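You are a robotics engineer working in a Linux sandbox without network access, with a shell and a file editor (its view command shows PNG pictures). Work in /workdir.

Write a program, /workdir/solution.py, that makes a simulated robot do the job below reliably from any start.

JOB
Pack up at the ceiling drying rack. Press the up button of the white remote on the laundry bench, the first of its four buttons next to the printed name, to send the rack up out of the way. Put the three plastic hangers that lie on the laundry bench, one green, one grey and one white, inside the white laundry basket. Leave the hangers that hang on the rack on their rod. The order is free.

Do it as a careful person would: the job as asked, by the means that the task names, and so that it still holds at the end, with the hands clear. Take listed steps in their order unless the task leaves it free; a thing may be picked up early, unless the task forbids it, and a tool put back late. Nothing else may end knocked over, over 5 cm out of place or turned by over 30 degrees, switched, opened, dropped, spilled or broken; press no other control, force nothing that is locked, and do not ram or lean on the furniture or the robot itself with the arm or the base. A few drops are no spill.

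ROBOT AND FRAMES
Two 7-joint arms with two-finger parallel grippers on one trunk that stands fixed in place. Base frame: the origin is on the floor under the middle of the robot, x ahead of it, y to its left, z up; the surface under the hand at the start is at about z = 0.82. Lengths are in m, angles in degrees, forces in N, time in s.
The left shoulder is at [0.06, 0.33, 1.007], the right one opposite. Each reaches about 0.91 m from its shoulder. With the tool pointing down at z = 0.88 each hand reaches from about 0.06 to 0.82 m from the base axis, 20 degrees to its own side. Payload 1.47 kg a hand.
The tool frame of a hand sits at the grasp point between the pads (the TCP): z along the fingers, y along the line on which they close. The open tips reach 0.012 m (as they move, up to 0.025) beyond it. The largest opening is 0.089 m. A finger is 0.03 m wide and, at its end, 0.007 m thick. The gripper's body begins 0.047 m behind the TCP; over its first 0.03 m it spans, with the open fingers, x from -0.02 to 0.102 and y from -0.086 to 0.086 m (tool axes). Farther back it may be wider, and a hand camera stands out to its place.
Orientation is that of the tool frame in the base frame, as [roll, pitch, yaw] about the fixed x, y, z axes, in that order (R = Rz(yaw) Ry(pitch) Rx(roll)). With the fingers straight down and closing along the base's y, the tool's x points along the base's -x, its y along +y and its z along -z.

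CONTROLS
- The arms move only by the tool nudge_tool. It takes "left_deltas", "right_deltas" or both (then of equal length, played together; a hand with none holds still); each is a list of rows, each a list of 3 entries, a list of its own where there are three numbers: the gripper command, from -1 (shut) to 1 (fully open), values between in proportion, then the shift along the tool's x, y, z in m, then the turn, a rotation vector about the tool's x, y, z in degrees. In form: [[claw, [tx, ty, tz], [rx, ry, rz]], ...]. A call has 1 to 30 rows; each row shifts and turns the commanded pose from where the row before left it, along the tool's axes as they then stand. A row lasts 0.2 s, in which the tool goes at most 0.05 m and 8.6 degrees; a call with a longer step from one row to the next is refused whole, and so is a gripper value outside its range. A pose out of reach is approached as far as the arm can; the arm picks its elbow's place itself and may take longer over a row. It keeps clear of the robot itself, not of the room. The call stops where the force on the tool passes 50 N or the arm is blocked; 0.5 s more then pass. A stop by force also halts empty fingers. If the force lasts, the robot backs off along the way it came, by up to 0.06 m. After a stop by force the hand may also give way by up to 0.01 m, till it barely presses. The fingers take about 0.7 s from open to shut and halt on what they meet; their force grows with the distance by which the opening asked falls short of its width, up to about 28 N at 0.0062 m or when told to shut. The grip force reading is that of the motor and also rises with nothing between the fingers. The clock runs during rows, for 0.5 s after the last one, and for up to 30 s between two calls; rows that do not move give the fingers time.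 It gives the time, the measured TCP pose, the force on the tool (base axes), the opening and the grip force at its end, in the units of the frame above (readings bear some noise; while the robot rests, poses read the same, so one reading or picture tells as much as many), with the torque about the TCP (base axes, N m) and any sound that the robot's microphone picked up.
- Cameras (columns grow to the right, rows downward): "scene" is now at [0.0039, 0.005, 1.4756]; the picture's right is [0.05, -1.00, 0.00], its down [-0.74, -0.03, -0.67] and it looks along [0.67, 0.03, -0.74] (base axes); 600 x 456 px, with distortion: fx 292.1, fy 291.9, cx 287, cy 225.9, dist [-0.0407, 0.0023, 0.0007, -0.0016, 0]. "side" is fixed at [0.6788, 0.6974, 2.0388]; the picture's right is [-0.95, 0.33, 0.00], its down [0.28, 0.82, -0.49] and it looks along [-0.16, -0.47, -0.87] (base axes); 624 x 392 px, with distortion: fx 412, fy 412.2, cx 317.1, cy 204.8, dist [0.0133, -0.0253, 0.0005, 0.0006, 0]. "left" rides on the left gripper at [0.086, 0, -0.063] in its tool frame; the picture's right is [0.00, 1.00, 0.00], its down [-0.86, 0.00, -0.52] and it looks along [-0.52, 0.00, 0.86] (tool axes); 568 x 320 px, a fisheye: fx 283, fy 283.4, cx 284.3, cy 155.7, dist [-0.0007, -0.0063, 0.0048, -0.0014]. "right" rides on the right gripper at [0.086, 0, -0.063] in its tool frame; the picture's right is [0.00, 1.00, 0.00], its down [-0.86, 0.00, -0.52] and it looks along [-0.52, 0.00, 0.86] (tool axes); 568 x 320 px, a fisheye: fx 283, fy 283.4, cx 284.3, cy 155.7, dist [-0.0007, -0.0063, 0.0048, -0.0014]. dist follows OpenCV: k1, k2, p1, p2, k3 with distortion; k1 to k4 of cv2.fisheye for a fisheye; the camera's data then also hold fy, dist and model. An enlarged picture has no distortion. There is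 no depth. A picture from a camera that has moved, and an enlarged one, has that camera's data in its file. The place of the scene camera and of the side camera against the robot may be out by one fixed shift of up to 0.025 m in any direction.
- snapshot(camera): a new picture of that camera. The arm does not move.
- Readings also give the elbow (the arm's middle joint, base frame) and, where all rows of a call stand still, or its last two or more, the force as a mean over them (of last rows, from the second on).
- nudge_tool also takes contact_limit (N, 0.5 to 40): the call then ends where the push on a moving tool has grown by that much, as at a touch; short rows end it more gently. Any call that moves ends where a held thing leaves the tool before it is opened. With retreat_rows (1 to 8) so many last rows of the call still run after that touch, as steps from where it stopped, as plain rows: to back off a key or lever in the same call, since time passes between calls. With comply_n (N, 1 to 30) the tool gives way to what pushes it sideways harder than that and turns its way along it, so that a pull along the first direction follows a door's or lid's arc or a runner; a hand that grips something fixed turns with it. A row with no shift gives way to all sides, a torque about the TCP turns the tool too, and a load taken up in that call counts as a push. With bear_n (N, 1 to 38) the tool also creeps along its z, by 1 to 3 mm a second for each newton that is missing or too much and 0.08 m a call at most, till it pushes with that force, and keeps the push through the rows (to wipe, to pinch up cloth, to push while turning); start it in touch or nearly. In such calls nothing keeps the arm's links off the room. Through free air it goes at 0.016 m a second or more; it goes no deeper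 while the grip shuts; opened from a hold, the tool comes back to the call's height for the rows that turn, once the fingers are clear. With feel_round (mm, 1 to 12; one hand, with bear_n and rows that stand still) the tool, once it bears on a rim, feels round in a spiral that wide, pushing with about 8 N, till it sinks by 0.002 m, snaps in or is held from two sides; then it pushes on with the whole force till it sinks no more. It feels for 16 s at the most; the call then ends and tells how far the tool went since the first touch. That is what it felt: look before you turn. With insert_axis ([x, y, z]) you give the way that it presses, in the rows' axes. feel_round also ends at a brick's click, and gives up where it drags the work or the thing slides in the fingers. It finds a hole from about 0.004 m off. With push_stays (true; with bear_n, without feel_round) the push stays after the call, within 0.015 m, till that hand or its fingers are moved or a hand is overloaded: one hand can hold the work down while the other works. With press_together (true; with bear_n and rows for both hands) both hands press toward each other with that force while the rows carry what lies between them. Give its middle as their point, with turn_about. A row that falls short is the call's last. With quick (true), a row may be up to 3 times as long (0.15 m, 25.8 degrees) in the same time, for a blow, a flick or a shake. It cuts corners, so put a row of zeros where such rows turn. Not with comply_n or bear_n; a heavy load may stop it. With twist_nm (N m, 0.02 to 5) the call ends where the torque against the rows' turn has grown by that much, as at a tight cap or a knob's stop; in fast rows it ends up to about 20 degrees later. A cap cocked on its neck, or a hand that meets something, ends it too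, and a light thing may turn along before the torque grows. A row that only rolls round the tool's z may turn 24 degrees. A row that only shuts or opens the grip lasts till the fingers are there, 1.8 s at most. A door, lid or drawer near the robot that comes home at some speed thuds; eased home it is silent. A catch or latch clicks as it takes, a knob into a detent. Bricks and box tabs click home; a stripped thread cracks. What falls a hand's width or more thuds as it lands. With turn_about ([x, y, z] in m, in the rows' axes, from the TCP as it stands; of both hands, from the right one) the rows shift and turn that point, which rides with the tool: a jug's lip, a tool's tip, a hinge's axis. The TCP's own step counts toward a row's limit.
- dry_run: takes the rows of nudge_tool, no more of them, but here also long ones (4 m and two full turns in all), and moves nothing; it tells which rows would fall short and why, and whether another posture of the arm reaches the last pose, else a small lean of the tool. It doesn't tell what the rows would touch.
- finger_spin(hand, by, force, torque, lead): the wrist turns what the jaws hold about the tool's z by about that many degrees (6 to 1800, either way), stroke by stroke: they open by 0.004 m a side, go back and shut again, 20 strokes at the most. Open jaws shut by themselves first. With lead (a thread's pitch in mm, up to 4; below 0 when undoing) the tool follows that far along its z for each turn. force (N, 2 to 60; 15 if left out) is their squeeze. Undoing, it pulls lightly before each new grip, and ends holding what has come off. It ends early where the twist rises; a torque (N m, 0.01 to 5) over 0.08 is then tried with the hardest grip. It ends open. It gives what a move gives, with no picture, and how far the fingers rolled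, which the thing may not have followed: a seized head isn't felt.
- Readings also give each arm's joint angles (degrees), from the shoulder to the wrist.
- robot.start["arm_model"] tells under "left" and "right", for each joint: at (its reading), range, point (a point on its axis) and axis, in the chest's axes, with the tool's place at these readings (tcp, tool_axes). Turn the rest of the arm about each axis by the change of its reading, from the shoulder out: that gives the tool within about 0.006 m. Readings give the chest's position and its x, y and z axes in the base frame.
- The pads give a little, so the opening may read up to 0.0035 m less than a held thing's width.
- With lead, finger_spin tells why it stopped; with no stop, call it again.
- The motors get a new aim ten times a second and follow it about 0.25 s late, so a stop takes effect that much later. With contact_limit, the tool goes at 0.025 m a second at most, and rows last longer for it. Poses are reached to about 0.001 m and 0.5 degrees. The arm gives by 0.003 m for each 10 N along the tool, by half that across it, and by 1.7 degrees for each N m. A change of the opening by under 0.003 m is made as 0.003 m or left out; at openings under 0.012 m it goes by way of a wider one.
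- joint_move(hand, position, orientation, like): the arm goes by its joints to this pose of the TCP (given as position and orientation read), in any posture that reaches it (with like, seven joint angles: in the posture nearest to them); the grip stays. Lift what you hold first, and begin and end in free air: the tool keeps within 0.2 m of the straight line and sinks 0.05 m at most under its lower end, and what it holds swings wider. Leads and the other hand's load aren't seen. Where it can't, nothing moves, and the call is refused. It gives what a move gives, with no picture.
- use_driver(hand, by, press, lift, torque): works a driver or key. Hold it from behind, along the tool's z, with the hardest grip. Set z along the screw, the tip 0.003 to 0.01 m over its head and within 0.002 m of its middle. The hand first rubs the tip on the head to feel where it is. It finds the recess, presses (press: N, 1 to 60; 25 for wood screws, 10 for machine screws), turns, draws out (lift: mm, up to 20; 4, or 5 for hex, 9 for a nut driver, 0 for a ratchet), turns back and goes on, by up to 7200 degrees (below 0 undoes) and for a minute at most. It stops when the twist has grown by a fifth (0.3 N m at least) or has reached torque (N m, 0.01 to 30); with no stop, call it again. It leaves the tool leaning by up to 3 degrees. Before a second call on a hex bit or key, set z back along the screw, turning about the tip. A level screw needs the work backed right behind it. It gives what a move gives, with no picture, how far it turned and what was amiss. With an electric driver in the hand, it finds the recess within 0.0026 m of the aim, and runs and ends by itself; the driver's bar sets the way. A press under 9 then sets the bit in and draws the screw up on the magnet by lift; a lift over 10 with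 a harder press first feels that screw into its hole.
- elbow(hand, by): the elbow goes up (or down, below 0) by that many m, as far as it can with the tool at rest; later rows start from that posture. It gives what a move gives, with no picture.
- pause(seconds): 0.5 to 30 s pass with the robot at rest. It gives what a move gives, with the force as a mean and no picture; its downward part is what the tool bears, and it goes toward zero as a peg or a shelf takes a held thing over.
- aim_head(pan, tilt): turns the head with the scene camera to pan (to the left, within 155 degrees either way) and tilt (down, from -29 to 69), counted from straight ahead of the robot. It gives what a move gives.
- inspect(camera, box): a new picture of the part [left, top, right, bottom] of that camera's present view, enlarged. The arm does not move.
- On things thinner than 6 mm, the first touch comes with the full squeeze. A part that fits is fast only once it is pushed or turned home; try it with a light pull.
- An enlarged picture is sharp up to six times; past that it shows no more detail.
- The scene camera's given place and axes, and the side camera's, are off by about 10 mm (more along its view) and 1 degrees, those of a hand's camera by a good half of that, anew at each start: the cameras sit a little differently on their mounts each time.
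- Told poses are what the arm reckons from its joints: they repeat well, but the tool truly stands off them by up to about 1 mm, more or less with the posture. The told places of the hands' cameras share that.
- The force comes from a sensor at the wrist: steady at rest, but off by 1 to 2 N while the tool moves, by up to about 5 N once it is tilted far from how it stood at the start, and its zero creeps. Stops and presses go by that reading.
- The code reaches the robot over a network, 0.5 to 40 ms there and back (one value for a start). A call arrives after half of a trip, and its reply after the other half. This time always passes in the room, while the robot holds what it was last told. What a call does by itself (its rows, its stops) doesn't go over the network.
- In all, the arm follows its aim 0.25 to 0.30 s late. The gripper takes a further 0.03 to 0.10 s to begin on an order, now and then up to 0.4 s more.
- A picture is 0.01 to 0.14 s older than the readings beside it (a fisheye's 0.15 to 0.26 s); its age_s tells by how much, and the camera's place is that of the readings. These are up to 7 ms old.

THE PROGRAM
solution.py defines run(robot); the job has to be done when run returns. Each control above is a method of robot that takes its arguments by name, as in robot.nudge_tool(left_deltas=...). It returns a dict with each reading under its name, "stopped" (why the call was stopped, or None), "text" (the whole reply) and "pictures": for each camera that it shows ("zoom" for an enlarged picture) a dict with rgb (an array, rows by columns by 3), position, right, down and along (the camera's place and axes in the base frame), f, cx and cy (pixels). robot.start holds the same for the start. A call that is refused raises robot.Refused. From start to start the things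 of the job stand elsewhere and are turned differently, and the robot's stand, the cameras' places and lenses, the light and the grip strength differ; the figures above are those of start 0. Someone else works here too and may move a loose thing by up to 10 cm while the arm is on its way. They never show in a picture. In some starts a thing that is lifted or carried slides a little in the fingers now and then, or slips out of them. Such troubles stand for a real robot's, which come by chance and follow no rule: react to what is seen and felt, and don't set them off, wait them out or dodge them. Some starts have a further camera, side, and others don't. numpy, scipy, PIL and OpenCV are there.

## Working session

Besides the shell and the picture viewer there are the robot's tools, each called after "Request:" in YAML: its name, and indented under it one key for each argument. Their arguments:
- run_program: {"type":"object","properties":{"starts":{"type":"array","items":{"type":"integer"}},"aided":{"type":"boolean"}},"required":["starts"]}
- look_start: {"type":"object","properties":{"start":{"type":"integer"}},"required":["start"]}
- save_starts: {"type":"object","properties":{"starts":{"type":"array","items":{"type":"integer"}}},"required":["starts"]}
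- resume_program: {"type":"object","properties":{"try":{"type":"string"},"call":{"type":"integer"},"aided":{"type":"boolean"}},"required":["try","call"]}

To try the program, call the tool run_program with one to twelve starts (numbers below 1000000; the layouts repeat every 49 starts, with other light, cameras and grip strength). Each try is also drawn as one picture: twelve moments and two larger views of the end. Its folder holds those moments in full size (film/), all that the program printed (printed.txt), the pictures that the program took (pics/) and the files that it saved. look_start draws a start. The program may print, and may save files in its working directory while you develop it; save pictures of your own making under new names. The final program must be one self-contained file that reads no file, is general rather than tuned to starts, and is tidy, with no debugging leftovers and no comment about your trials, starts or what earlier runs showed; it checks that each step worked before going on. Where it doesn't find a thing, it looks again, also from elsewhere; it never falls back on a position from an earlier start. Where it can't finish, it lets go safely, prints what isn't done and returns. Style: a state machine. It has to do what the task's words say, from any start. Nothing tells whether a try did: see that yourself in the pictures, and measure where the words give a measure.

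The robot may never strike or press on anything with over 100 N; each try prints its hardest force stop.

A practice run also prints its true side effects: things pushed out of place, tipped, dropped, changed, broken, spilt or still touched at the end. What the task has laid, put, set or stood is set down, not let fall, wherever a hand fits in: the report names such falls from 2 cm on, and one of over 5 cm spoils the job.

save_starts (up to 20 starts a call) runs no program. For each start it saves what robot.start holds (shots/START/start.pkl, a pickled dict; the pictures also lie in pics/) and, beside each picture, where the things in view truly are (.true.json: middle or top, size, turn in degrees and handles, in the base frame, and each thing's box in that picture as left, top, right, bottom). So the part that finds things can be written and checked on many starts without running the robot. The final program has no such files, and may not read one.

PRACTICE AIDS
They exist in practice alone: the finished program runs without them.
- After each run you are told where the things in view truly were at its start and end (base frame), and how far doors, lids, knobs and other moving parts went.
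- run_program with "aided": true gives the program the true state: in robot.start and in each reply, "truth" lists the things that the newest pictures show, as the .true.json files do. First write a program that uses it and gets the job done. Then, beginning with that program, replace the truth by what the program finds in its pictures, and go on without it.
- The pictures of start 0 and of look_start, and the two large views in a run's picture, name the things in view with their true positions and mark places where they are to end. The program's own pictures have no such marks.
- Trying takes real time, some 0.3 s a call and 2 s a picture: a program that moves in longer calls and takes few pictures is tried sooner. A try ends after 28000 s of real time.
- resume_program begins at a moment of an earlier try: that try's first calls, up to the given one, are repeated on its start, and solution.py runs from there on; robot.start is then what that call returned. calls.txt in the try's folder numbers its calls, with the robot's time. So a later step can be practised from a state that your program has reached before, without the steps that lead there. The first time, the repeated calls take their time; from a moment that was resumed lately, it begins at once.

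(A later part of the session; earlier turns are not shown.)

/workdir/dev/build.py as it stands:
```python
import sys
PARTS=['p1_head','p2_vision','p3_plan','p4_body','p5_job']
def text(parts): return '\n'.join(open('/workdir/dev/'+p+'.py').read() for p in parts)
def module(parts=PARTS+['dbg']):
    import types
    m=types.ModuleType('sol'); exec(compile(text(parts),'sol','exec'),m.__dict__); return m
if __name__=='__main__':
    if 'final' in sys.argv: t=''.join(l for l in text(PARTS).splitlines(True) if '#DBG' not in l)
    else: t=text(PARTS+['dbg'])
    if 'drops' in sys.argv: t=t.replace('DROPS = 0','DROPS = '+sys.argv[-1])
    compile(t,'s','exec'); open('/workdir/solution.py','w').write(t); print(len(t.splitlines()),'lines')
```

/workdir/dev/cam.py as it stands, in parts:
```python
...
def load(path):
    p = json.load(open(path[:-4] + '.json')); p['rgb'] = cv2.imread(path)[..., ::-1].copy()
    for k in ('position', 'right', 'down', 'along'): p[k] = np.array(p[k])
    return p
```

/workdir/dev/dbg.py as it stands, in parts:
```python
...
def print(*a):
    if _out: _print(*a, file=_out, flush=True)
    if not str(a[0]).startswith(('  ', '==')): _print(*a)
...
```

View /workdir/dev/m3.png

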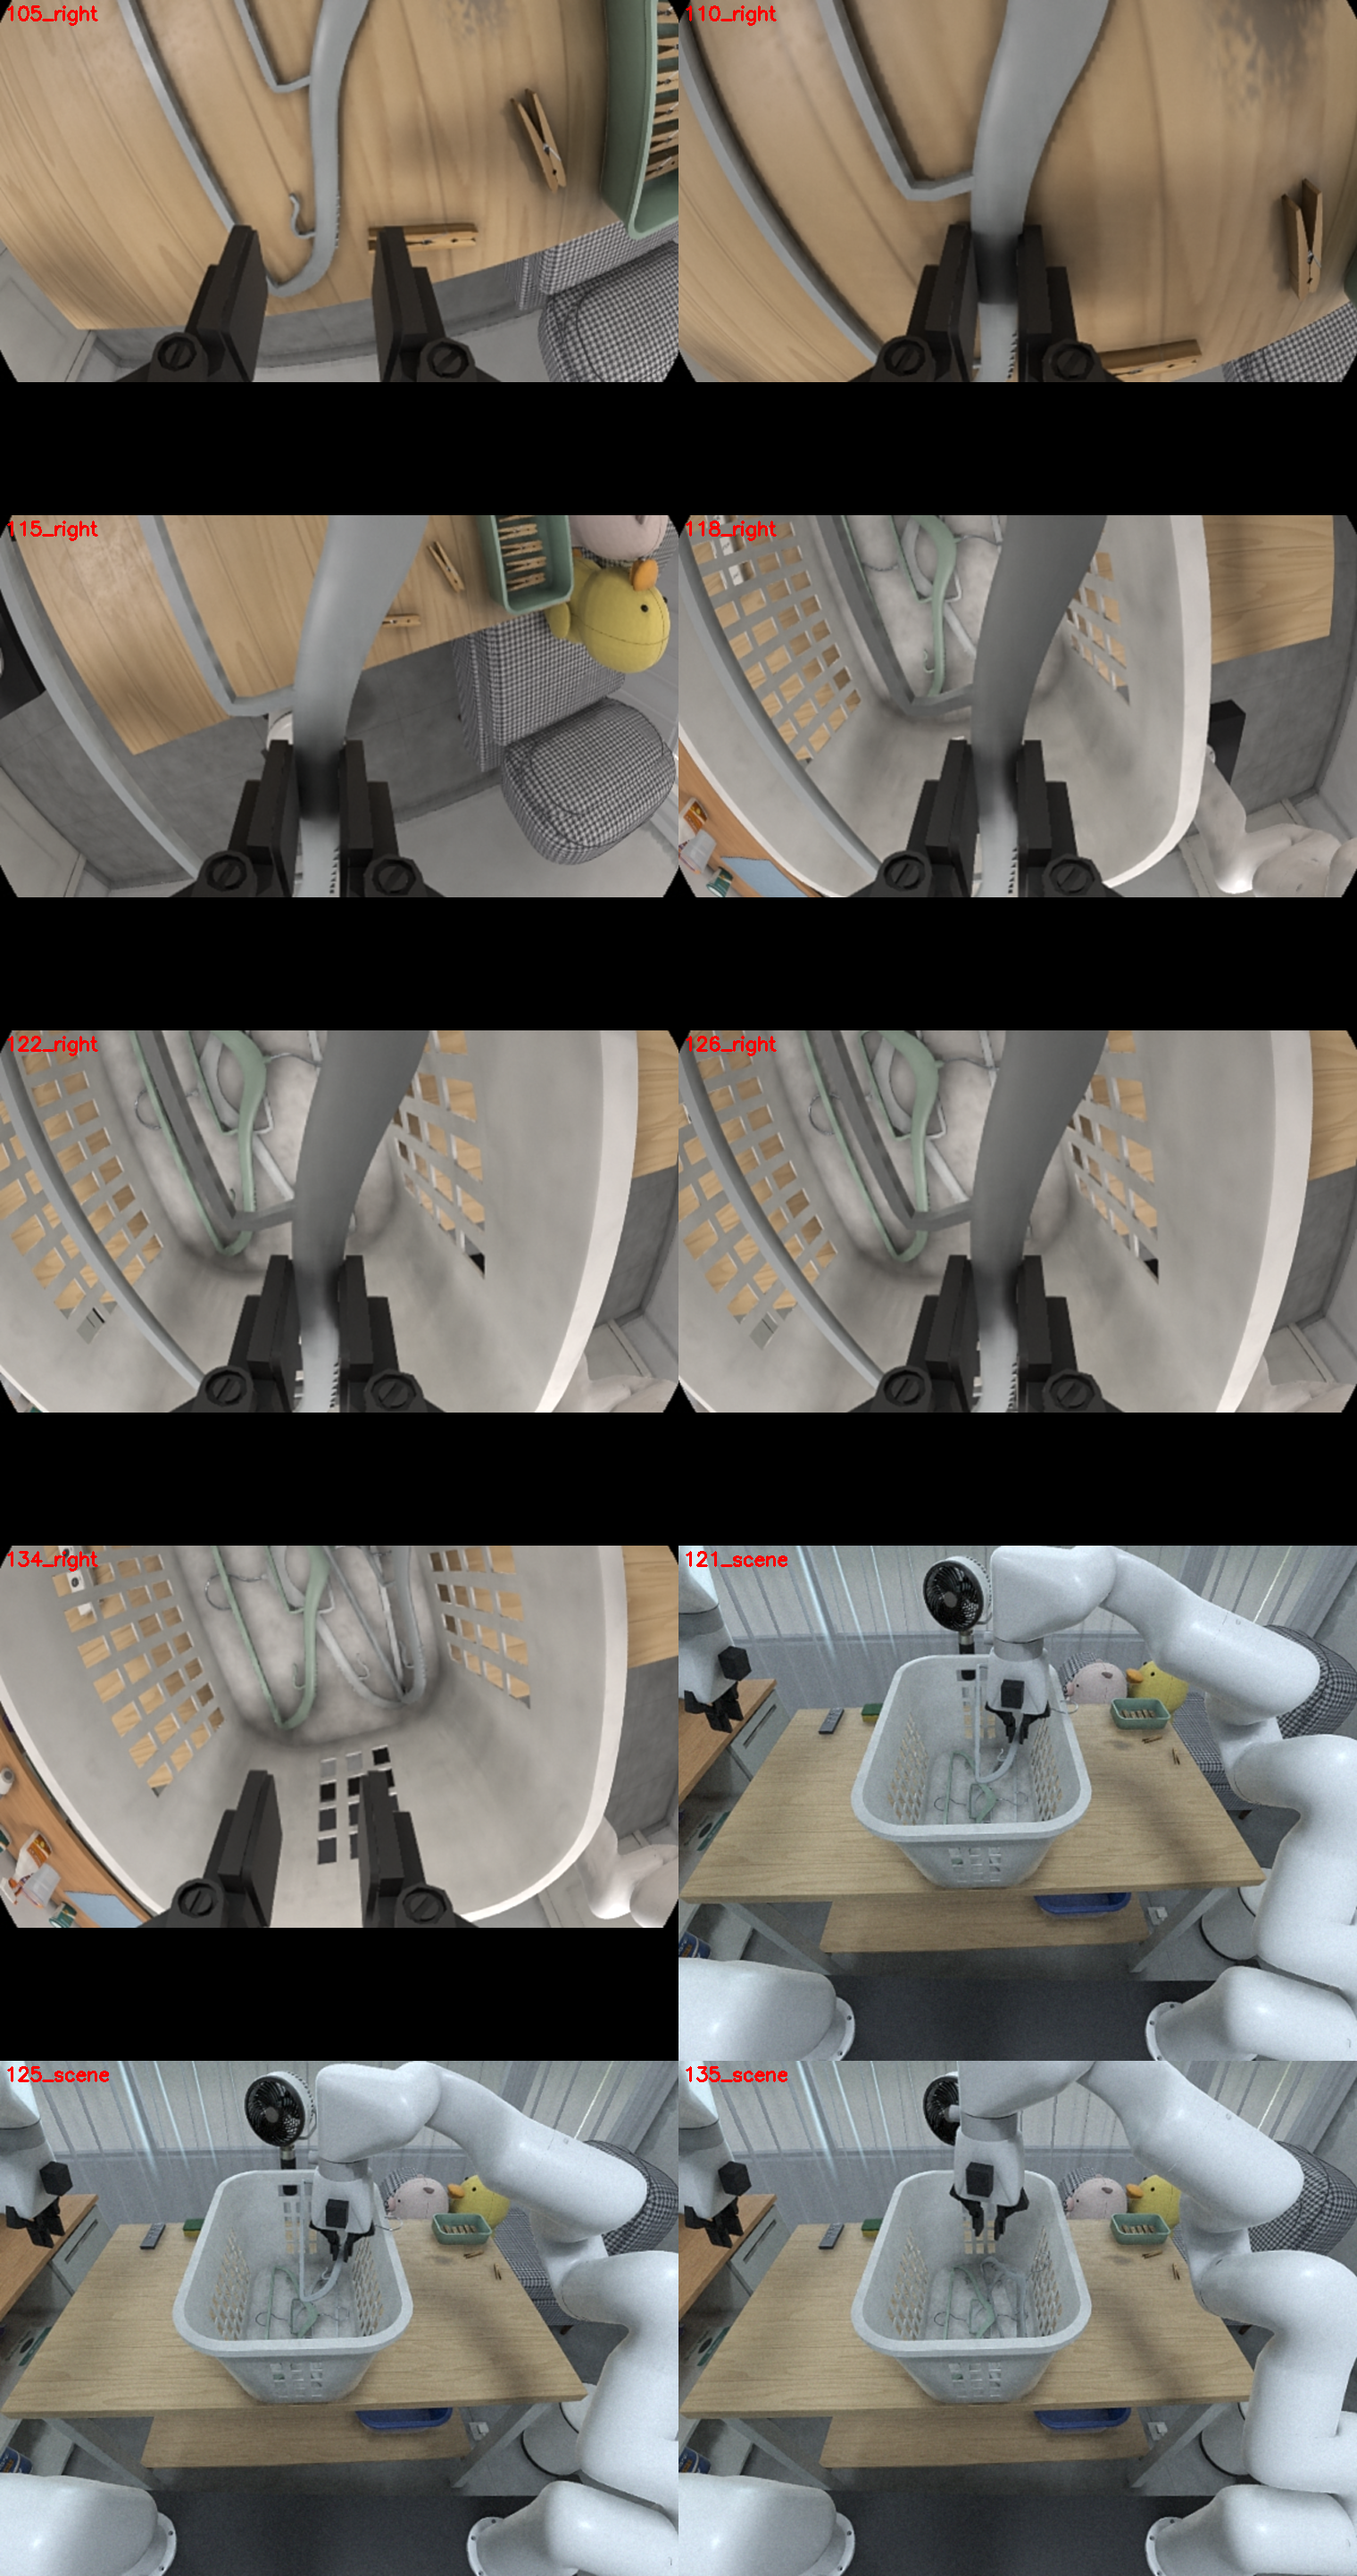

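```bash
cd /workdir && cp solution.py dev/old/final_026.py && mkdir -p dev/old/parts_026 && cp dev/p?_*.py dev/old/parts_026/ && cd dev && python build.py final && md5sum ../solution.py && python build.py && for n in 115 118 122 126 134; do python -c "
import json;d=json.load(open('/workdir/runs/027_start228905/pics/${n}_right.json'));print($n,{k:d[k] for k in ('position','right','along')})"; done
```

```text
1178 lines
67a909a36299f2dd5a3a96d13ce8fe26  ../solution.py
1274 lines
115 {'position': [0.6747, -0.369, 1.2156], 'right': [0.9556, -0.258, 0.1421], 'along': [-0.0101, -0.5109, -0.8596]}
118 {'position': [0.5819, -0.0384, 1.2451], 'right': [-0.2043, -0.9787, 0.0177], 'along': [-0.483, 0.0851, -0.8714]}
122 {'position': [0.5812, -0.0368, 1.1736], 'right': [-0.2059, -0.9783, 0.0233], 'along': [-0.4799, 0.0802, -0.8736]}
126 {'position': [0.5773, -0.0425, 1.1708], 'right': [-0.213, -0.9768, 0.0211], 'along': [-0.4643, 0.0822, -0.8819]}
134 {'position': [0.5539, 0.0067, 1.2366], 'right': [-0.2418, -0.9695, -0.0392], 'along': [-0.4459, 0.1469, -0.883]}
```

Request:
run_program:
  starts: [228905]
  aided: true

```text
start 228905: the program ran to its end; ended at 249 s after 141 calls; force stops 0; side effects: none; picture: runs/028_start228905/film.png
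truly, at the start (base frame, m): plastic hanger middle [0.518, -0.37, 0.823], turned -87.0 degrees; laundry basket middle [0.558, 0.063, 0.955], turned 3.0 degrees; plastic hanger middle [0.748, -0.348, 0.823], turned -87.0 degrees; plastic hanger middle [0.503, 0.49, 0.823], turned -87.0 degrees
truly, at the end (base frame, m): rack up button middle [0.714, 0.379, 0.836], slid to -0.0 (shut 0.0, open 0.002); plastic hanger middle [0.574, 0.05, 0.834], turned -178.0 degrees; laundry basket middle [0.558, 0.063, 0.955], turned 3.0 degrees; plastic hanger middle [0.549, 0.033, 0.84], turned -177.0 degrees; plastic hanger middle [0.557, 0.081, 0.827], turned -2.0 degrees; rack light button middle [0.639, 0.375, 0.836], slid to -0.0 (shut 0.0, open 0.002); rack down button middle [0.664, 0.376, 0.836], slid to -0.0 (shut 0.0, open 0.002); rack stop button middle [0.689, 0.378, 0.836], slid to -0.0 (shut 0.0, open 0.002); drying rack remote middle [0.68, 0.369, 0.827], turned -87.0 degrees
truly, parts that move: rack up button slides from 0 (shut) to 2 (open) mm: -0 at the start, -0 to 1.5 on the way, -0 at the end; rack stop button slides from 0 (shut) to 2 (open) mm: -0 at the start, -0 to -0 on the way, -0 at the end; rack down button slides from 0 (shut) to 2 (open) mm: -0 at the start, -0 to -0 on the way, -0 at the end; rack light button slides from 0 (shut) to 2 (open) mm: -0 at the start, -0 to -0 on the way, -0 at the end; fan swing button slides from 0 (shut) to 2 (open) mm: -0 at the start, -0 to -0 on the way, -0 at the end; fan speed button slides from 0 (shut) to 2 (open) mm: -0 at the start, -0 to -0 on the way, -0 at the end; fan remote power button slides from 0 (shut) to 2 (open) mm: -0 at the start, -0 to -0 on the way, -0 at the end; peg jaw turns from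 0 (shut) to 16 (open) degrees: -0 at the start, -0 to -0 on the way, -0 at the end
Not done: only 2 of 3 hangers were seen to lie in the basket.
```

```bash
cd /workdir/runs/028_start228905 && tail -48 dbg.txt | cut -c1-260; python - <<'E'
import pickle,numpy as np
log=pickle.load(open('log.pkl','rb'))
for i,e in enumerate(log):
    if 96<=i<=114 and e[0]=='nudge_tool':
        r=e[2]; rows=e[1].get('right_deltas')
        print(i,e[3],len(rows) if rows else None,{k:v for k,v in e[1].items() if 'deltas' not in k},r['time'],r['right_position'],r['right_orientation'],r['right_contact_force'],r['right_joint angles'],r['stopped'])
        print('    ',r['text'].split('\ntime')[0][:400].replace('\n',' | '))
print(log[102][2]['text']); print(np.round([r[1]+r[2] for r in log[102][1]['right_deltas']],3))
E
```

```text
head pan, tilt: [0.1, 48.0]
   low 0.014 true [ 0.093 -0.002 -0.022] yaw -165 tilt 89 span 0.021
   down 0.2408 0.0143 true [ 0.093 -0.002 -0.018] yaw -165 tilt 83 span 0.050
== 191.3 SET_DOWN right
   held [ 0.091  0.01  -0.024  3.484  0.109 -0.129] 0.29 0.0143 true [ 0.093 -0.001 -0.018] yaw -165 tilt 83 span 0.050
   room -0.002 [-3.55  -0.817]
   move ended right None [ 0.492 -0.02   1.192 -0.224 -0.022 -0.056] [ 0.477  0.066  0.901 -0.26  -0.062 -0.014]  the arm can: row 5 (row 5: joint 1 at its end (1 is at the shoulder); short by 0.017 m and 1.0 degrees)
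right joints allow a turn about the tool's z of: [100.0, -250.0]
chest position: [0.0001, -0.0, 1.0069]
chest axes: [[1.0, 0.0, 0.0], [0.0, 1.0, 0.0], [0.0, 0.0, 1.0]]
head pan, tilt: [0.1, 48.0]
   low 0.0143 true [ 0.093 -0.002 -0.018] yaw -165 tilt 83 span 0.060
   down 0.2344 0.0143 true [ 0.092 -0.002 -0.017] yaw -164 tilt 81 span 0.069
== 199.2 SET_DOWN right
   held [ 0.092  0.011 -0.045  3.49   0.022  0.082] 0.51 0.0143 true [ 0.092 -0.002 -0.017] yaw -164 tilt 81 span 0.069
   room -0.003 [-1.297 -2.062]
   move ended right None [ 0.486 -0.017  1.198 -0.252 -0.022 -0.066] [ 0.465  0.066  0.913 -0.298 -0.023 -0.036] s the arm can: row 5 (row 5: joint 1 at its end (1 is at the shoulder); short by 0.01 m and 1.0 degrees)
right joints allow a turn about the tool's z of: [100.0, -250.0]
chest position: [0.0001, -0.0, 1.0069]
chest axes: [[1.0, 0.0, 0.0], [0.0, 1.0, 0.0], [0.0, 0.0, 1.0]]
head pan, tilt: [0.1, 48.0]
   low 0.0143 true [ 0.093 -0.002 -0.017] yaw -165 tilt 82 span 0.071
   down 0.2279 0.0143 true [ 0.092 -0.002 -0.017] yaw -165 tilt 81 span 0.073
== 207.6 RELEASE right
   [112 209.0] heard: thud
== 210.3 LOOK_INTO_BASKET right
   move ended right None [ 0.472  0.033  1.165 -0.243  0.029 -0.063] [ 0.462  0.069  1.19  -0.237  0.061 -0.062]  can: row 3 (row 3: joint 1 at its end (1 is at the shoulder); short by 0.01 m and 0.0 degrees)
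right joints allow a turn about the tool's z of: [100.0, -250.0]
chest position: [0.0001, 0.0001, 1.0069]
chest axes: [[1.0, 0.0, 0.0], [0.0, 1.0, -0.0001], [0.0, 0.0001, 1.0]]
head pan, tilt: [0.1, 48.0]
   inside [0.36, 0.37, 0.43, 0.0, 0.01, 0.01] [(array([0.575, 0.055, 0.827, 3.185]), 'err [ 1.  5. -7.] 0.5'), (array([0.546, 0.039, 0.827, 3.191]), 'err [ -3.   6. -13.] -0.2'), (array([ 0.561,  0.084,  0.827, -0.043]), 'err [4. 3. 0.] -0.5')] [([0.574, 0.05,
   inside [0.19, 0.2, 0.0, 0.04, 0.03] [(array([0.558, 0.029, 0.827, 3.197]), 'err [  9.  -4. -13.] 0.2'), (array([ 0.561,  0.08 ,  0.827, -0.035]), 'err [ 4. -1.  0.] -0.0')] [([0.574, 0.05, 0.834], -178.0, 89, [0.828, 0.839]), ([0.549, 0.033, 0.84], -177.0, 
== 211.6 FIND_HANGER right
   hangers [] []
   hangers [] []
   hangers [] []
   hangers [] []
   hangers [] []
   hangers [] []
   hangers [] []
   hangers [] []
   hangers [] []
== 231.9 WATCH_RACK right
   rod 30.7 30.7
== 248.8 WITHDRAW right
== 248.8 REPORT right
Not done: only 2 of 3 hangers were seen to lie in the basket.
96 LIFT 9 {} 179.4 [0.6623, -0.4539, 1.1476] [171.9, -1.5, 76.6] [0.1, 0.0, -0.5] [134.9, -47.4, -95.3, 48.3, -54.9, 105.5, -68.0] None
     time: 179.4 | left_position: [0.4499, 0.4699, 1.1728] | left_orientation: [-179.7, -15.1, 89.8] | left_contact_force: [0.4, 0.3, -1.2] | left_wrist_torque: [-0.01, 0.04, 0.02] | left_finger_gap: 0.026 | left_gripper_force: 0.1 | left_joint angles: [6.2, -13.2, -14.1, 98.3, -18.2, 92.6, 81.1] | left_elbow: [0.0438, 0.345, 1.3041] | right_position: [0.6623, -0.4539, 1.1476] | right_orientation: [171.9, -1.5, 76.6] | righ
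99 CARRY 25 {} 185.0 [0.5012, -0.0224, 1.1794] [179.2, -1.8, -11.6] [0.2, 0.5, -0.9] [175.3, -41.6, -90.0, 53.1, -50.2, 116.9, 69.4] None
     time: 185.0 | left_position: [0.4497, 0.4702, 1.1727] | left_orientation: [-179.7, -15.1, 89.8] | left_contact_force: [0.2, -0.1, -0.8] | left_wrist_torque: [0.03, 0.03, 0.01] | left_finger_gap: 0.026 | left_gripper_force: 0.0 | left_joint angles: [6.1, -13.2, -14.1, 98.3, -18.3, 92.6, 81.1] | left_elbow: [0.0438, 0.345, 1.3041] | right_position: [0.5012, -0.0224, 1.1794] | right_orientation: [179.2, -1.8, -11.6] | rig
102 SET_DOWN 12 {} 186.4 [0.5004, -0.0222, 1.1804] [179.1, -1.7, -12.2] [-0.1, 0.1, -0.5] [175.7, -41.4, -90.3, 52.7, -50.0, 117.1, 69.9] None
     time: 186.4 | left_position: [0.4498, 0.47, 1.1728] | left_orientation: [-179.7, -15.1, 89.8] | left_contact_force: [0.1, 0.0, -0.7] | left_wrist_torque: [0.01, 0.02, 0.0] | left_finger_gap: 0.026 | left_gripper_force: 0.1 | left_joint angles: [6.1, -13.2, -14.1, 98.3, -18.2, 92.6, 81.1] | left_elbow: [0.0438, 0.345, 1.3041] | right_position: [0.5004, -0.0222, 1.1804] | right_orientation: [179.1, -1.7, -12.2] | right_c
103 SET_DOWN 30 {'contact_limit': 3} 191.3 [0.5012, -0.0218, 1.1012] [179.2, -2.0, -12.2] [-0.1, 0.0, -0.1] [160.3, -44.9, -84.9, 76.5, -48.4, 103.5, 75.8] stopped in row 22 (right hand): the force on the tool changed by as much as was asked; the commanded pose now lies on the row's line, as far along as the tool got
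     time: 191.3 | left_position: [0.4498, 0.47, 1.1728] | left_orientation: [-179.7, -15.1, 89.8] | left_contact_force: [0.0, 0.0, -0.8] | left_wrist_torque: [0.01, 0.01, 0.0] | left_finger_gap: 0.026 | left_gripper_force: 0.1 | left_joint angles: [6.1, -13.2, -14.1, 98.3, -18.2, 92.6, 81.1] | left_elbow: [0.0438, 0.345, 1.3041] | right_position: [0.5012, -0.0218, 1.1012] | right_orientation: [179.2, -2.0, -12.2] | right_c
106 SET_DOWN 15 {} 193.3 [0.4922, -0.0201, 1.1918] [179.5, -3.4, -12.8] [-0.1, 0.2, -0.5] [174.8, -38.8, -91.1, 54.0, -48.3, 116.0, 70.8] None
     time: 193.3 | left_position: [0.4498, 0.47, 1.1728] | left_orientation: [-179.7, -15.1, 89.8] | left_contact_force: [0.5, 0.2, -0.8] | left_wrist_torque: [-0.02, 0.07, 0.01] | left_finger_gap: 0.026 | left_gripper_force: 0.0 | left_joint angles: [6.1, -13.2, -14.1, 98.3, -18.2, 92.6, 81.1] | left_elbow: [0.0438, 0.345, 1.3041] | right_position: [0.4922, -0.0201, 1.1918] | right_orientation: [179.5, -3.4, -12.8] | right
107 SET_DOWN 30 {'contact_limit': 3} 199.2 [0.4926, -0.0209, 1.0948] [179.3, -3.7, -12.8] [0.0, 0.0, -0.3] [156.9, -42.5, -84.6, 81.5, -46.8, 99.8, 77.3] stopped in row 26 (right hand): the force on the tool changed by as much as was asked; the commanded pose now lies on the row's line, as far along as the tool got
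     time: 199.2 | left_position: [0.4498, 0.47, 1.1728] | left_orientation: [-179.7, -15.1, 89.8] | left_contact_force: [0.1, 0.2, -0.7] | left_wrist_torque: [-0.01, 0.02, 0.0] | left_finger_gap: 0.026 | left_gripper_force: 0.0 | left_joint angles: [6.1, -13.2, -14.1, 98.3, -18.2, 92.6, 81.1] | left_elbow: [0.0438, 0.345, 1.3041] | right_position: [0.4926, -0.0209, 1.0948] | right_orientation: [179.3, -3.7, -12.8] | right_
110 SET_DOWN 15 {} 201.4 [0.4859, -0.0167, 1.1983] [179.7, -4.0, -14.4] [0.4, 0.1, -0.2] [175.5, -35.8, -95.3, 54.0, -44.6, 114.7, 71.4] None
     time: 201.4 | left_position: [0.4498, 0.4701, 1.1728] | left_orientation: [-179.7, -15.1, 89.8] | left_contact_force: [0.1, 0.0, -1.0] | left_wrist_torque: [0.02, 0.02, 0.01] | left_finger_gap: 0.026 | left_gripper_force: 0.0 | left_joint angles: [6.1, -13.2, -14.1, 98.3, -18.2, 92.6, 81.1] | left_elbow: [0.0438, 0.345, 1.3041] | right_position: [0.4859, -0.0167, 1.1983] | right_orientation: [179.7, -4.0, -14.4] | righ
111 SET_DOWN 30 {'contact_limit': 3} 207.6 [0.4851, -0.0175, 1.0926] [179.7, -4.0, -14.4] [0.2, 0.0, -0.2] [155.1, -38.1, -87.0, 84.1, -42.4, 95.9, 77.7] stopped in row 28 (right hand): the force on the tool changed by as much as was asked; the commanded pose now lies on the row's line, as far along as the tool got
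     time: 207.6 | left_position: [0.4498, 0.47, 1.1728] | left_orientation: [-179.7, -15.1, 89.8] | left_contact_force: [0.1, 0.1, -0.9] | left_wrist_torque: [0.01, 0.02, 0.01] | left_finger_gap: 0.026 | left_gripper_force: 0.1 | left_joint angles: [6.1, -13.2, -14.1, 98.3, -18.2, 92.6, 81.1] | left_elbow: [0.0438, 0.345, 1.3041] | right_position: [0.4851, -0.0175, 1.0926] | right_orientation: [179.7, -4.0, -14.4] | right_
112 RELEASE 3 {} 209.0 [0.4851, -0.0174, 1.0926] [179.7, -4.0, -14.4] [0.1, 0.0, -0.2] [155.1, -38.1, -87.0, 84.1, -42.4, 95.9, 77.7] None
     time: 209.0 | left_position: [0.4498, 0.47, 1.1728] | left_orientation: [-179.7, -15.1, 89.8] | left_contact_force: [0.0, 0.1, -0.9] | left_mean force: [0.09, 0.08, -0.97] | left_wrist_torque: [0.0, 0.01, 0.0] | left_finger_gap: 0.026 | left_gripper_force: 0.0 | left_joint angles: [6.1, -13.2, -14.0, 98.3, -18.2, 92.6, 81.1] | left_elbow: [0.0438, 0.345, 1.3041] | right_position: [0.4851, -0.0174, 1.0926] | right_orien
113 RELEASE 4 {} 210.3 [0.4855, -0.0178, 1.1331] [179.7, -4.0, -14.4] [0.1, 0.1, 0.1] [159.9, -36.1, -89.1, 75.2, -41.2, 101.8, 75.4] None
     time: 210.3 | left_position: [0.4498, 0.47, 1.1728] | left_orientation: [-179.7, -15.1, 89.8] | left_contact_force: [0.1, 0.1, -0.9] | left_wrist_torque: [0.0, 0.02, 0.01] | left_finger_gap: 0.026 | left_gripper_force: 0.1 | left_joint angles: [6.1, -13.2, -14.0, 98.3, -18.2, 92.6, 81.1] | left_elbow: [0.0438, 0.345, 1.3041] | right_position: [0.4855, -0.0178, 1.1331] | right_orientation: [179.7, -4.0, -14.4] | right_c
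114 LOOK_INTO_BASKET 5 {} 211.6 [0.472, 0.0326, 1.1654] [-177.5, -3.1, -14.0] [0.3, 0.3, -0.5] [175.2, -36.8, -95.4, 61.9, -41.7, 106.0, 76.7] None
     time: 211.6 | left_position: [0.4497, 0.4701, 1.1728] | left_orientation: [-179.8, -15.1, 89.8] | left_contact_force: [0.0, 0.2, -0.7] | left_wrist_torque: [-0.01, 0.0, 0.0] | left_finger_gap: 0.026 | left_gripper_force: 0.1 | left_joint angles: [6.1, -13.2, -14.0, 98.3, -18.2, 92.5, 81.1] | left_elbow: [0.0438, 0.345, 1.3041] | right_position: [0.472, 0.0326, 1.1654] | right_orientation: [-177.5, -3.1, -14.0] | right_
time: 186.4
left_position: [0.4498, 0.47, 1.1728]
left_orientation: [-179.7, -15.1, 89.8]
left_contact_force: [0.1, 0.0, -0.7]
left_wrist_torque: [0.01, 0.02, 0.0]
left_finger_gap: 0.026
left_gripper_force: 0.1
left_joint angles: [6.1, -13.2, -14.1, 98.3, -18.2, 92.6, 81.1]
left_elbow: [0.0438, 0.345, 1.3041]
right_position: [0.5004, -0.0222, 1.1804]
right_orientation: [179.1, -1.7, -12.2]
right_contact_force: [-0.1, 0.1, -0.5]
right_wrist_torque: [-0.01, 0.0, 0.03]
right_finger_gap: 0.014
right_gripper_force: 28.5
right_joint angles: [175.7, -41.4, -90.3, 52.7, -50.0, 117.1, 69.9]
right_elbow: [0.2579, -0.2921, 1.2259]
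right hand out of reach, approached as far as the arm can: row 2 (row 2: joint 1 at its end (1 is at the shoulder); short by 0.022 m and 2.0 degrees)
right joints allow a turn about the tool's z of: [100.0, -240.0]
chest position: [0.0001, -0.0, 1.0069]
chest axes: [[1.0, 0.0, 0.0], [0.0, 1.0, 0.0], [0.0, 0.0, 1.0]]
head pan, tilt: [0.1, 48.0]
[[ 0.000e+00  0.000e+00  0.000e+00  0.000e+00  0.000e+00  0.000e+00]
 [-1.500e-02 -1.700e-02 -6.000e-03 -6.440e-01  3.020e-01  2.226e+00]
 [-2.300e-02 -2.700e-02  5.000e-03  2.650e-01  5.170e-01  1.042e+00]
 [-1.600e-02 -2.400e-02  1.100e-02  3.420e-01  1.400e-02 -7.000e-03]
 [-0.000e+00 -4.000e-03  3.700e-02 -3.340e-01 -4.670e-01 -3.100e-02]
 [-0.000e+00 -3.000e-03  3.700e-02 -2.880e-01 -3.170e-01 -3.300e-02]
 [-0.000e+00 -3.000e-03  3.800e-02 -2.730e-01 -2.040e-01 -3.500e-02]
 [-0.000e+00 -3.000e-03  3.800e-02 -2.860e-01 -1.140e-01 -3.900e-02]
 [-0.000e+00 -3.000e-03  3.800e-02 -3.280e-01 -3.600e-02 -4.600e-02]
 [-1.000e-03 -4.000e-03  3.800e-02 -4.000e-01  4.300e-02 -5.700e-02]
 [ 1.000e-03  1.000e-03  3.900e-02 -5.960e-01  9.500e-02  2.310e-01]
 [ 0.000e+00  0.000e+00  0.000e+00  0.000e+00  0.000e+00  0.000e+00]]
```

```bash
cd /workdir && python - <<'E'
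import pickle,numpy as np,glob
np.set_printoptions(linewidth=200,suppress=True,precision=3)
s=pickle.load(open('shots/0/start.pkl','rb'))
for h in('left','right'):
    print(h); 
    m=s['arm_model'][h]
    if isinstance(m,dict):
        for k,v in m.items(): print(' ',k,v)
    else: print(m)
log=pickle.load(open('runs/028_start228905/log.pkl','rb'))
for h in('left','right'):
  for i,e in enumerate(log):
    if e[0]=='nudge_tool' and h+'_deltas' in e[1] and len(e[1][h+'_deltas'])>4 and i<100:
        r=e[2]; print(h,i,e[3],np.array(r[h+'_position']),np.array(r[h+'_joint angles']))
E
```

```text
left
  at [37.86, -12.46, 4.08, 75.56, 0.88, 116.75, -137.68]
  range [[-175.0, 175.0], [-116.0, 118.0], [-175.0, 175.0], [-3.0, 181.0], [-175.0, 175.0], [-95.0, 178.0], [-175.0, 175.0]]
  point [[0.06, 0.33, 0.0], [0.06, 0.33, 0.0], [0.0101, 0.3688, 0.2861], [0.0482, 0.3345, 0.2974], [0.2474, 0.1514, 0.5213], [0.2474, 0.1514, 0.5213], [0.3039, 0.1003, 0.4244]]
  axis [[0.0, 0.0, -1.0], [0.6138, 0.7895, 0.0], [0.1703, -0.1324, -0.9765], [0.6671, 0.7448, 0.0154], [-0.6598, 0.6003, -0.4519], [0.6723, 0.7403, 0.0017], [-0.0026, 0.0001, 1.0]]
  slides [False, False, False, False, False, False, False]
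  tcp [0.3043, 0.1003, 0.2747]
  tool_axes [[-1.0, -0.0013, -0.0026], [-0.0013, 1.0, -0.0001], [0.0026, -0.0001, -1.0]]
right
  at [51.48, -21.6, -7.63, 83.36, -3.25, 117.96, -137.23]
  range [[-175.0, 175.0], [-116.0, 118.0], [-175.0, 175.0], [-3.0, 181.0], [-175.0, 175.0], [-95.0, 178.0], [-175.0, 175.0]]
  point [[0.06, -0.33, 0.0], [0.06, -0.33, 0.0], [-0.0072, -0.4144, 0.2724], [0.0284, -0.3809, 0.2916], [0.2262, -0.203, 0.5208], [0.2262, -0.203, 0.5208], [0.2821, -0.1513, 0.4239]]
  axis [[0.0, 0.0, 1.0], [-0.7824, 0.6228, 0.0], [-0.2292, -0.288, 0.9298], [-0.6986, 0.7139, 0.0489], [0.6468, 0.6007, 0.4699], [-0.6801, 0.7331, -0.0012], [0.0017, 0.0, -1.0]]
  slides [False, False, False, False, False, False, False]
  tcp [0.2823, -0.1513, 0.2741]
  tool_axes [[-1.0, -0.0014, -0.0017], [-0.0014, 1.0, 0.0], [0.0017, 0.0, -1.0]]
left 6 CLEAR_VIEW [0.418 0.405 1.194] [ -1.8 -17.5  -4.4  97.3  -7.4  99.4  24.5]
left 7 CLEAR_VIEW [0.452 0.469 1.17 ] [-10.7 -12.8  -0.1  98.9 -14.7  91.   78.3]
left 11 FIND_REMOTE [0.299 0.279 1.2  ] [ -3.3 -37.   13.5 109.2  -2.  108.4  97. ]
left 16 AIM_AT_BUTTON [0.719 0.376 0.934] [-7.5 41.7  5.8 62.9 -3.8 75.6 90.5]
left 21 PRESS_BUTTON [0.719 0.379 0.861] [-7.6 43.9  5.  71.3 -3.8 64.7 90.3]
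left 23 WATCH_RACK [0.449 0.469 1.169] [-12.2 -13.5   0.9  99.8 -14.2  90.5  78.3]
left 35 AIM_AT_HANGER [0.479 0.394 0.935] [   7.5   -6.7  -15.5  129.6   -2.5   57.  -110.6]
left 38 GRASP [0.481 0.395 0.866] [   7.2    0.   -16.   134.9    0.2   45.1 -112.5]
left 39 GRASP [0.481 0.395 0.845] [   7.     2.6  -15.8  136.1    1.3   41.4 -113.3]
left 43 LIFT [0.482 0.395 0.916] [   7.    -4.6  -15.4  130.7   -1.8   53.9 -110.7]
left 44 LIFT [0.481 0.398 1.188] [   6.9   -5.6  -14.6   86.2   -1.6   99.3 -111.4]
left 47 CARRY [0.614 0.068 1.152] [25.4 27.2 -0.2 51.8  0.3 92.7 12.7]
left 50 SET_DOWN [0.652 0.051 0.92 ] [24.5 40.7  0.9 66.4  0.  73.5  8.5]
left 51 SET_DOWN [0.652 0.05  0.85 ] [24.4 43.6  1.1 73.3 -0.1 63.6  8.5]
left 54 LOOK_INTO_BASKET [0.647 0.053 1.189] [24.8 27.4  1.  49.2 -0.7 84.4 12.1]
left 57 FIND_HANGER [0.45  0.471 1.173] [  6.2 -13.2 -14.2  98.2 -18.2  92.6  81.1]
right 3 FIND_BASKET [ 0.3  -0.17  1.28] [ 111.7  -34.9  -36.7   81.2  -24.9  125.3 -114.7]
right 8 CLEAR_VIEW [ 0.418 -0.405  1.194] [ 44.  -23.8 -36.   96.7 -20.4 103.2  37.1]
right 9 CLEAR_VIEW [ 0.451 -0.47   1.17 ] [ 31.2 -15.9 -33.8  98.2 -24.   94.4  86.2]
right 12 FIND_REMOTE [ 0.3  -0.28  1.2 ] [ 35.3 -35.8  -6.9 108.7 -13.7 111.  115.2]
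right 15 AIM_AT_BUTTON [ 0.45  -0.471  1.17 ] [ 31.4 -16.1 -34.3  98.2 -23.8  94.6  86.1]
right 61 AIM_AT_HANGER [ 0.501 -0.468  0.935] [ 77.5 -16.8 -89.9 121.  -19.3  60.6 -78.8]
right 64 GRASP [ 0.497 -0.463  0.866] [  89.7  -20.7 -103.8  127.4  -26.2   50.4  -73.8]
right 65 GRASP [ 0.497 -0.463  0.844] [  94.1  -23.3 -108.7  128.1  -30.1   48.1  -71.3]
right 69 LIFT [ 0.497 -0.473  0.915] [ 79.2 -17.4 -93.  123.6 -20.7  57.1 -78.6]
right 70 LIFT [ 0.497 -0.472  1.189] [ 84.1 -10.9 -91.3  78.4 -11.1 101.  -85.6]
right 73 CARRY [0.466 0.057 1.157] [ 67.   29.1 -41.1  51.2  18.2 105.5  46.3]
right 76 SET_DOWN [0.486 0.069 0.907] [ 75.7  34.6 -40.6  87.3  17.4  70.2  45.3]
right 77 SET_DOWN [0.486 0.069 0.86 ] [ 75.   37.2 -38.6  91.   18.9  63.9  44.8]
right 80 LOOK_INTO_BASKET [0.462 0.069 1.19 ] [ 67.3  27.2 -40.4  48.9  18.7 103.9  49.7]
right 83 FIND_HANGER [ 0.449 -0.47   1.167] [ 57.8 -24.9 -50.5  97.9 -33.9  99.8  95.1]
right 87 AIM_AT_HANGER [ 0.725 -0.447  0.936] [ 141.8  -64.7 -105.6   51.3  -60.8   94.3  -64.9]
right 90 GRASP [ 0.727 -0.438  0.867] [ 138.8  -69.  -107.    59.6  -63.4   86.9  -61.6]
right 91 GRASP [ 0.727 -0.438  0.844] [ 138.2  -70.6 -107.8   61.3  -64.4   84.8  -60.9]
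right 95 LIFT [ 0.727 -0.458  0.915] [ 140.8  -66.5 -106.    52.1  -62.    92.6  -66.3]
right 96 LIFT [ 0.662 -0.454  1.148] [134.9 -47.4 -95.3  48.3 -54.9 105.5 -68. ]
right 99 CARRY [ 0.501 -0.022  1.179] [175.3 -41.6 -90.   53.1 -50.2 116.9  69.4]
```

```bash
cd /workdir && python - <<'E'
import pickle,numpy as np,glob,re
np.set_printoptions(linewidth=200,suppress=True,precision=0)
for f in sorted(glob.glob('runs/*/log.pkl')):
    if int(f[5:8])<16: continue
    log=pickle.load(open(f,'rb')); out=[]
    for h in('left','right'):
        J=np.array([e[2][h+'_joint angles'] for e in log if h+'_joint angles' in e[2]])
        out.append('%s j1 %4d..%4d j2 %3d..%3d j3 %4d..%4d'%(h[0],*np.c_[J.min(0),J.max(0)][:3].ravel()))
    sh=[(i,e[3][:9],re.search(r'\(row \d+: (.{0,12})',e[2]['text']).group(1)) for i,e in enumerate(log) if 'out of reach' in e[2].get('text','') and re.search(r'\(row \d+: (.*)',e[2]['text'])]
    print(f[5:-8],' | '.join(out),sh[:3])
E
```

```text
016_start20 l j1  -14..  47 j2 -37.. 32 j3  -28..  30 | r j1  -22..  50 j2 -37.. 51 j3  -24..  29 []
016_start23 l j1  -10..  36 j2 -37.. 44 j3   -6..  14 | r j1   10..  60 j2 -34.. -5 j3  -25..   2 []
016_start24 l j1  -24..  42 j2 -38.. 57 j3   -5..  21 | r j1  -26..  47 j2 -37.. 42 j3  -33..  18 []
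016_start25 l j1  -25..  39 j2 -38.. 42 j3   -6..  20 | r j1  -12..  53 j2 -36.. 37 j3  -33..  30 []
016_start26 l j1  -18..  43 j2 -37.. 44 j3  -11..  17 | r j1  -15..  49 j2 -36.. 48 j3  -24..  20 []
016_start3 l j1  -18..  42 j2 -38.. 35 j3  -19..  17 | r j1  -13..  49 j2 -36.. 39 j3  -30..  14 []
017_start28 l j1  -24..  40 j2 -38.. 39 j3  -14..  29 | r j1  -11..  50 j2 -37.. 46 j3  -18..  19 []
017_start29 l j1  -24..  40 j2 -38.. 31 j3   -8..  18 | r j1   -9..  52 j2 -36.. 43 j3  -31..  12 []
017_start30 l j1  -30..  38 j2 -38.. 58 j3   -1..  26 | r j1  -23..  46 j2 -37.. 49 j3  -17..  18 []
017_start31 l j1  -26..  38 j2 -41.. 38 j3  -59..  20 | r j1  -25..  40 j2 -38.. 32 j3  -33..  33 []
017_start34 l j1  -18..  45 j2 -37.. 39 j3  -17..  28 | r j1  -25..  48 j2 -39.. 46 j3  -51..  32 []
017_start35 l j1  -13..  48 j2 -37.. 46 j3  -17..  18 | r j1  -15..  46 j2 -38.. 48 j3  -10..  21 []
018_start36 l j1  -18..  42 j2 -38.. 26 j3  -19..  17 | r j1  -73..  36 j2 -41.. 44 j3  -24..  32 []
018_start37 l j1  -26..  40 j2 -38.. 53 j3   -2..  27 | r j1  -17..  49 j2 -36.. 41 j3  -23..  17 []
018_start38 l j1  -23..  42 j2 -37.. 51 j3   -5..  23 | r j1  -13..  46 j2 -37.. 46 j3  -15..  17 []
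018_start39 l j1  -14..  47 j2 -37.. 32 j3  -21..  15 | r j1  -13..  59 j2 -36.. 43 j3  -28..  12 []
018_start40 l j1  -18..  49 j2 -37.. 55 j3  -11..  14 | r j1  -26..  33 j2 -39.. 46 j3   -8..  29 []
018_start41 l j1  -20..  41 j2 -38.. 53 j3   -7..  21 | r j1  -10..  51 j2 -36.. 46 j3  -18..  18 []
019_start42 l j1  -27..  39 j2 -39.. 40 j3   -8..  27 | r j1  -17..  42 j2 -38.. 41 j3  -19..  17 []
019_start43 l j1  -25..  39 j2 -38.. 49 j3  -10..  27 | r j1  -12..  47 j2 -40.. 36 j3  -40..  24 []
019_start44 l j1  -20..  43 j2 -38.. 37 j3  -14..  22 | r j1  -11..  49 j2 -37.. 35 j3  -22..  15 []
019_start45 l j1  -24..  41 j2 -38.. 43 j3   -8..  24 | r j1   -9..  52 j2 -36.. 41 j3  -31..  12 [(104, 'CARRY', 'the arm is s'), (108, 'RECOVER', 'the arm is s')]
020_start100 l j1  -14..  47 j2 -36.. 39 j3  -17..  22 | r j1  -16..  50 j2 -36.. 30 j3  -34..  23 []
020_start101 l j1  -17..  43 j2 -38.. 35 j3  -19..  16 | r j1  -16..  44 j2 -37.. 40 j3  -23..  18 []
020_start102 l j1  -26..  36 j2 -39.. 39 j3  -12..  20 | r j1  -16..  43 j2 -37.. 50 j3  -15..  16 []
020_start46 l j1  -39..  34 j2 -40.. 58 j3    2..  37 | r j1    1..  66 j2 -35.. 46 j3  -45..   7 []
020_start47 l j1  -11..  52 j2 -36.. 34 j3  -28..  24 | r j1  -19..  43 j2 -38.. 50 j3  -11..  27 []
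020_start48 l j1  -25..  39 j2 -38.. 48 j3   -4..  27 | r j1  -23..  38 j2 -38.. 43 j3  -17..  29 []
020_start98 l j1  -27..  36 j2 -39.. 36 j3  -12..  32 | r j1  -20..  42 j2 -38.. 44 j3  -15..  25 []
020_start99 l j1  -35..  33 j2 -40.. 57 j3    0..  24 | r j1  -17..  43 j2 -38.. 45 j3  -14..  16 []
022_start107 l j1  -11..  51 j2 -36.. 26 j3  -40..  29 | r j1  -24..  37 j2 -39.. 44 j3  -17..  24 []
022_start111 l j1  -18..  46 j2 -37.. 44 j3  -13..  16 | r j1  -13..  46 j2 -39.. 43 j3  -65..  19 []
022_start118 l j1  -10..  51 j2 -36.. 33 j3  -31..  25 | r j1  -22..  40 j2 -38.. 50 j3  -15..  28 []
022_start156 l j1    4..  76 j2 -35.. 27 j3  -90..  14 | r j1  -21..  40 j2 -38.. 43 j3  -22..  23 []
022_start58 l j1  -10..  52 j2 -36.. 27 j3  -41..  26 | r j1  -22..  38 j2 -38.. 44 j3  -20..  22 []
022_start69 l j1  -11..  50 j2 -36.. 32 j3  -30..  27 | r j1  -15..  50 j2 -37.. 50 j3  -23..  22 []
023_start0 l j1  -28..  37 j2 -41.. 37 j3  -27..  24 | r j1  -21..  51 j2 -37.. 45 j3  -24..  16 []
023_start1 l j1  -36..  45 j2 -38.. 57 j3   -6..  27 | r j1  -18..  44 j2 -38.. 45 j3  -24..  17 []
023_start2 l j1  -30..  37 j2 -38.. 40 j3  -10..  31 | r j1  -23..  41 j2 -38.. 30 j3  -18..  38 []
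023_start3 l j1  -18..  42 j2 -37.. 39 j3  -25..  17 | r j1  -13..  49 j2 -37.. 39 j3  -33..  15 []
023_start4 l j1  -17..  43 j2 -38.. 38 j3  -23..  16 | r j1  -15..  46 j2 -37.. 50 j3  -25..  16 []
023_start5 l j1   -5..  70 j2 -36.. 41 j3 -104..   5 | r j1  -21..  39 j2 -39.. 46 j3  -12..  19 []
028_start228905 l j1  -12..  49 j2 -37.. 43 j3  -17..  13 | r j1   31.. 175 j2 -70.. 37 j3 -108..  -6 [(99, 'CARRY', 'joint 1 at i'), (102, 'SET_DOWN', 'joint 1 at i'), (106, 'SET_DOWN', 'joint 1 at i')]
```

```bash
cd /workdir && cat > solution.py <<'E'
import math
def show(tag, r):
    print(tag, r['time'], r['right_position'], r['right_orientation'], r['right_joint angles'], r['right_elbow'], r['right_finger_gap'], r.get('stopped'))
def run(robot):
    r = robot.pause(seconds=0.5); show('start', r)
    if r['right_finger_gap'] > 0.02:
        r = robot.elbow(hand='right', by=0.1); show('elbow', r); print(r['text'][-500:])
    j = r['right_joint angles']; p = r['right_position']
    heading = math.degrees(math.atan2(p[1] + 0.33, p[0] - 0.06))
    like = [heading, j[1] * math.cos(math.radians(j[0] - heading)), 0, j[3], 0, j[5], j[6]]
    print('like', like)
    try:
        r = robot.joint_move(hand='right', position=p, orientation=r['right_orientation'], like=like); show('joint', r); print(r['text'][-500:])
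    except robot.Refused as e: print('refused', e)
E
```

```text
(no output)
```

Request:
resume_program:
  try: "028_start228905"
  call: 83

```text
start 228905: the program ran to its end; ended at 163 s after 3 calls; force stops 0; side effects: none; picture: runs/029_start228905/film.png
truly, at the start (base frame, m): plastic hanger middle [0.518, -0.37, 0.823], turned -87.0 degrees; laundry basket middle [0.558, 0.063, 0.955], turned 3.0 degrees; plastic hanger middle [0.748, -0.348, 0.823], turned -87.0 degrees; plastic hanger middle [0.503, 0.49, 0.823], turned -87.0 degrees
truly, at the end (base frame, m): plastic hanger middle [0.577, 0.044, 0.834], turned -177.0 degrees; laundry basket middle [0.558, 0.063, 0.955], turned 3.0 degrees; plastic hanger middle [0.748, -0.348, 0.823], turned -87.0 degrees; plastic hanger middle [0.558, 0.081, 0.827], turned -2.0 degrees; drying rack remote middle [0.68, 0.369, 0.827], turned -87.0 degrees
truly, parts that move: fan swing button slides from 0 (shut) to 2 (open) mm: -0 at the start, -0 to -0 on the way, -0 at the end; fan speed button slides from 0 (shut) to 2 (open) mm: -0 at the start, -0 to -0 on the way, -0 at the end; fan remote power button slides from 0 (shut) to 2 (open) mm: -0 at the start, -0 to -0 on the way, -0 at the end; peg jaw turns from 0 (shut) to 16 (open) degrees: -0 at the start, -0 to -0 on the way, -0 at the end; peg jaw turns from 0 (shut) to 16 (open) degrees: -0 at the start, -0 to -0 on the way, -0 at the end
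start 160.2 [0.4492, -0.4699, 1.1667] [179.8, -14.8, -90.0] [57.8, -24.9, -50.5, 97.9, -34.0, 99.8, 95.1] [0.045, -0.4299, 1.2868] 0.026 None
elbow 161.6 [0.449, -0.4696, 1.167] [179.8, -14.7, -90.0] [24.2, -15.4, -28.6, 99.2, -22.1, 93.3, 85.0] [0.04, -0.3671, 1.3019] 0.026 None
osition: [0.449, -0.4696, 1.167]
right_orientation: [179.8, -14.7, -90.0]
right_contact_force: [0.0, 0.4, -0.1]
right_wrist_torque: [-0.06, -0.01, 0.01]
right_finger_gap: 0.026
right_gripper_force: 0.1
right_joint angles: [24.2, -15.4, -28.6, 99.2, -22.1, 93.3, 85.0]
right_elbow: [0.04, -0.3671, 1.3019]
right hand out of reach, approached as far as the arm can: row 1
chest position: [0.0001, -0.0, 1.0069]
chest axes: [[1.0, 0.0, 0.0], [0.0, 1.0, 0.0], [0.0, 0.0, 1.0]]
head pan, tilt: [0.1, 48.0]
like [-19.74148354815714, -11.088752797446663, 0, 99.2, 0, 93.3, 85.0]
joint 163.3 [0.449, -0.4695, 1.1671] [-180.0, -14.7, -90.0] [-23.5, -13.6, 10.2, 100.1, -11.9, 89.9, 76.1] [0.047, -0.3139, 1.304] 0.026 None
3, -18.3, 92.6, 81.1]
left_elbow: [0.0442, 0.345, 1.3041]
right_position: [0.449, -0.4695, 1.1671]
right_orientation: [-180.0, -14.7, -90.0]
right_contact_force: [0.0, -0.3, 0.3]
right_wrist_torque: [0.06, 0.0, 0.01]
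right_finger_gap: 0.026
right_gripper_force: 0.0
right_joint angles: [-23.5, -13.6, 10.2, 100.1, -11.9, 89.9, 76.1]
right_elbow: [0.047, -0.3139, 1.304]
chest position: [0.0001, -0.0, 1.0069]
chest axes: [[1.0, 0.0, 0.0], [0.0, 1.0, 0.0], [0.0, 0.0, 1.0]]
head pan, tilt: [0.1, 48.0]
```

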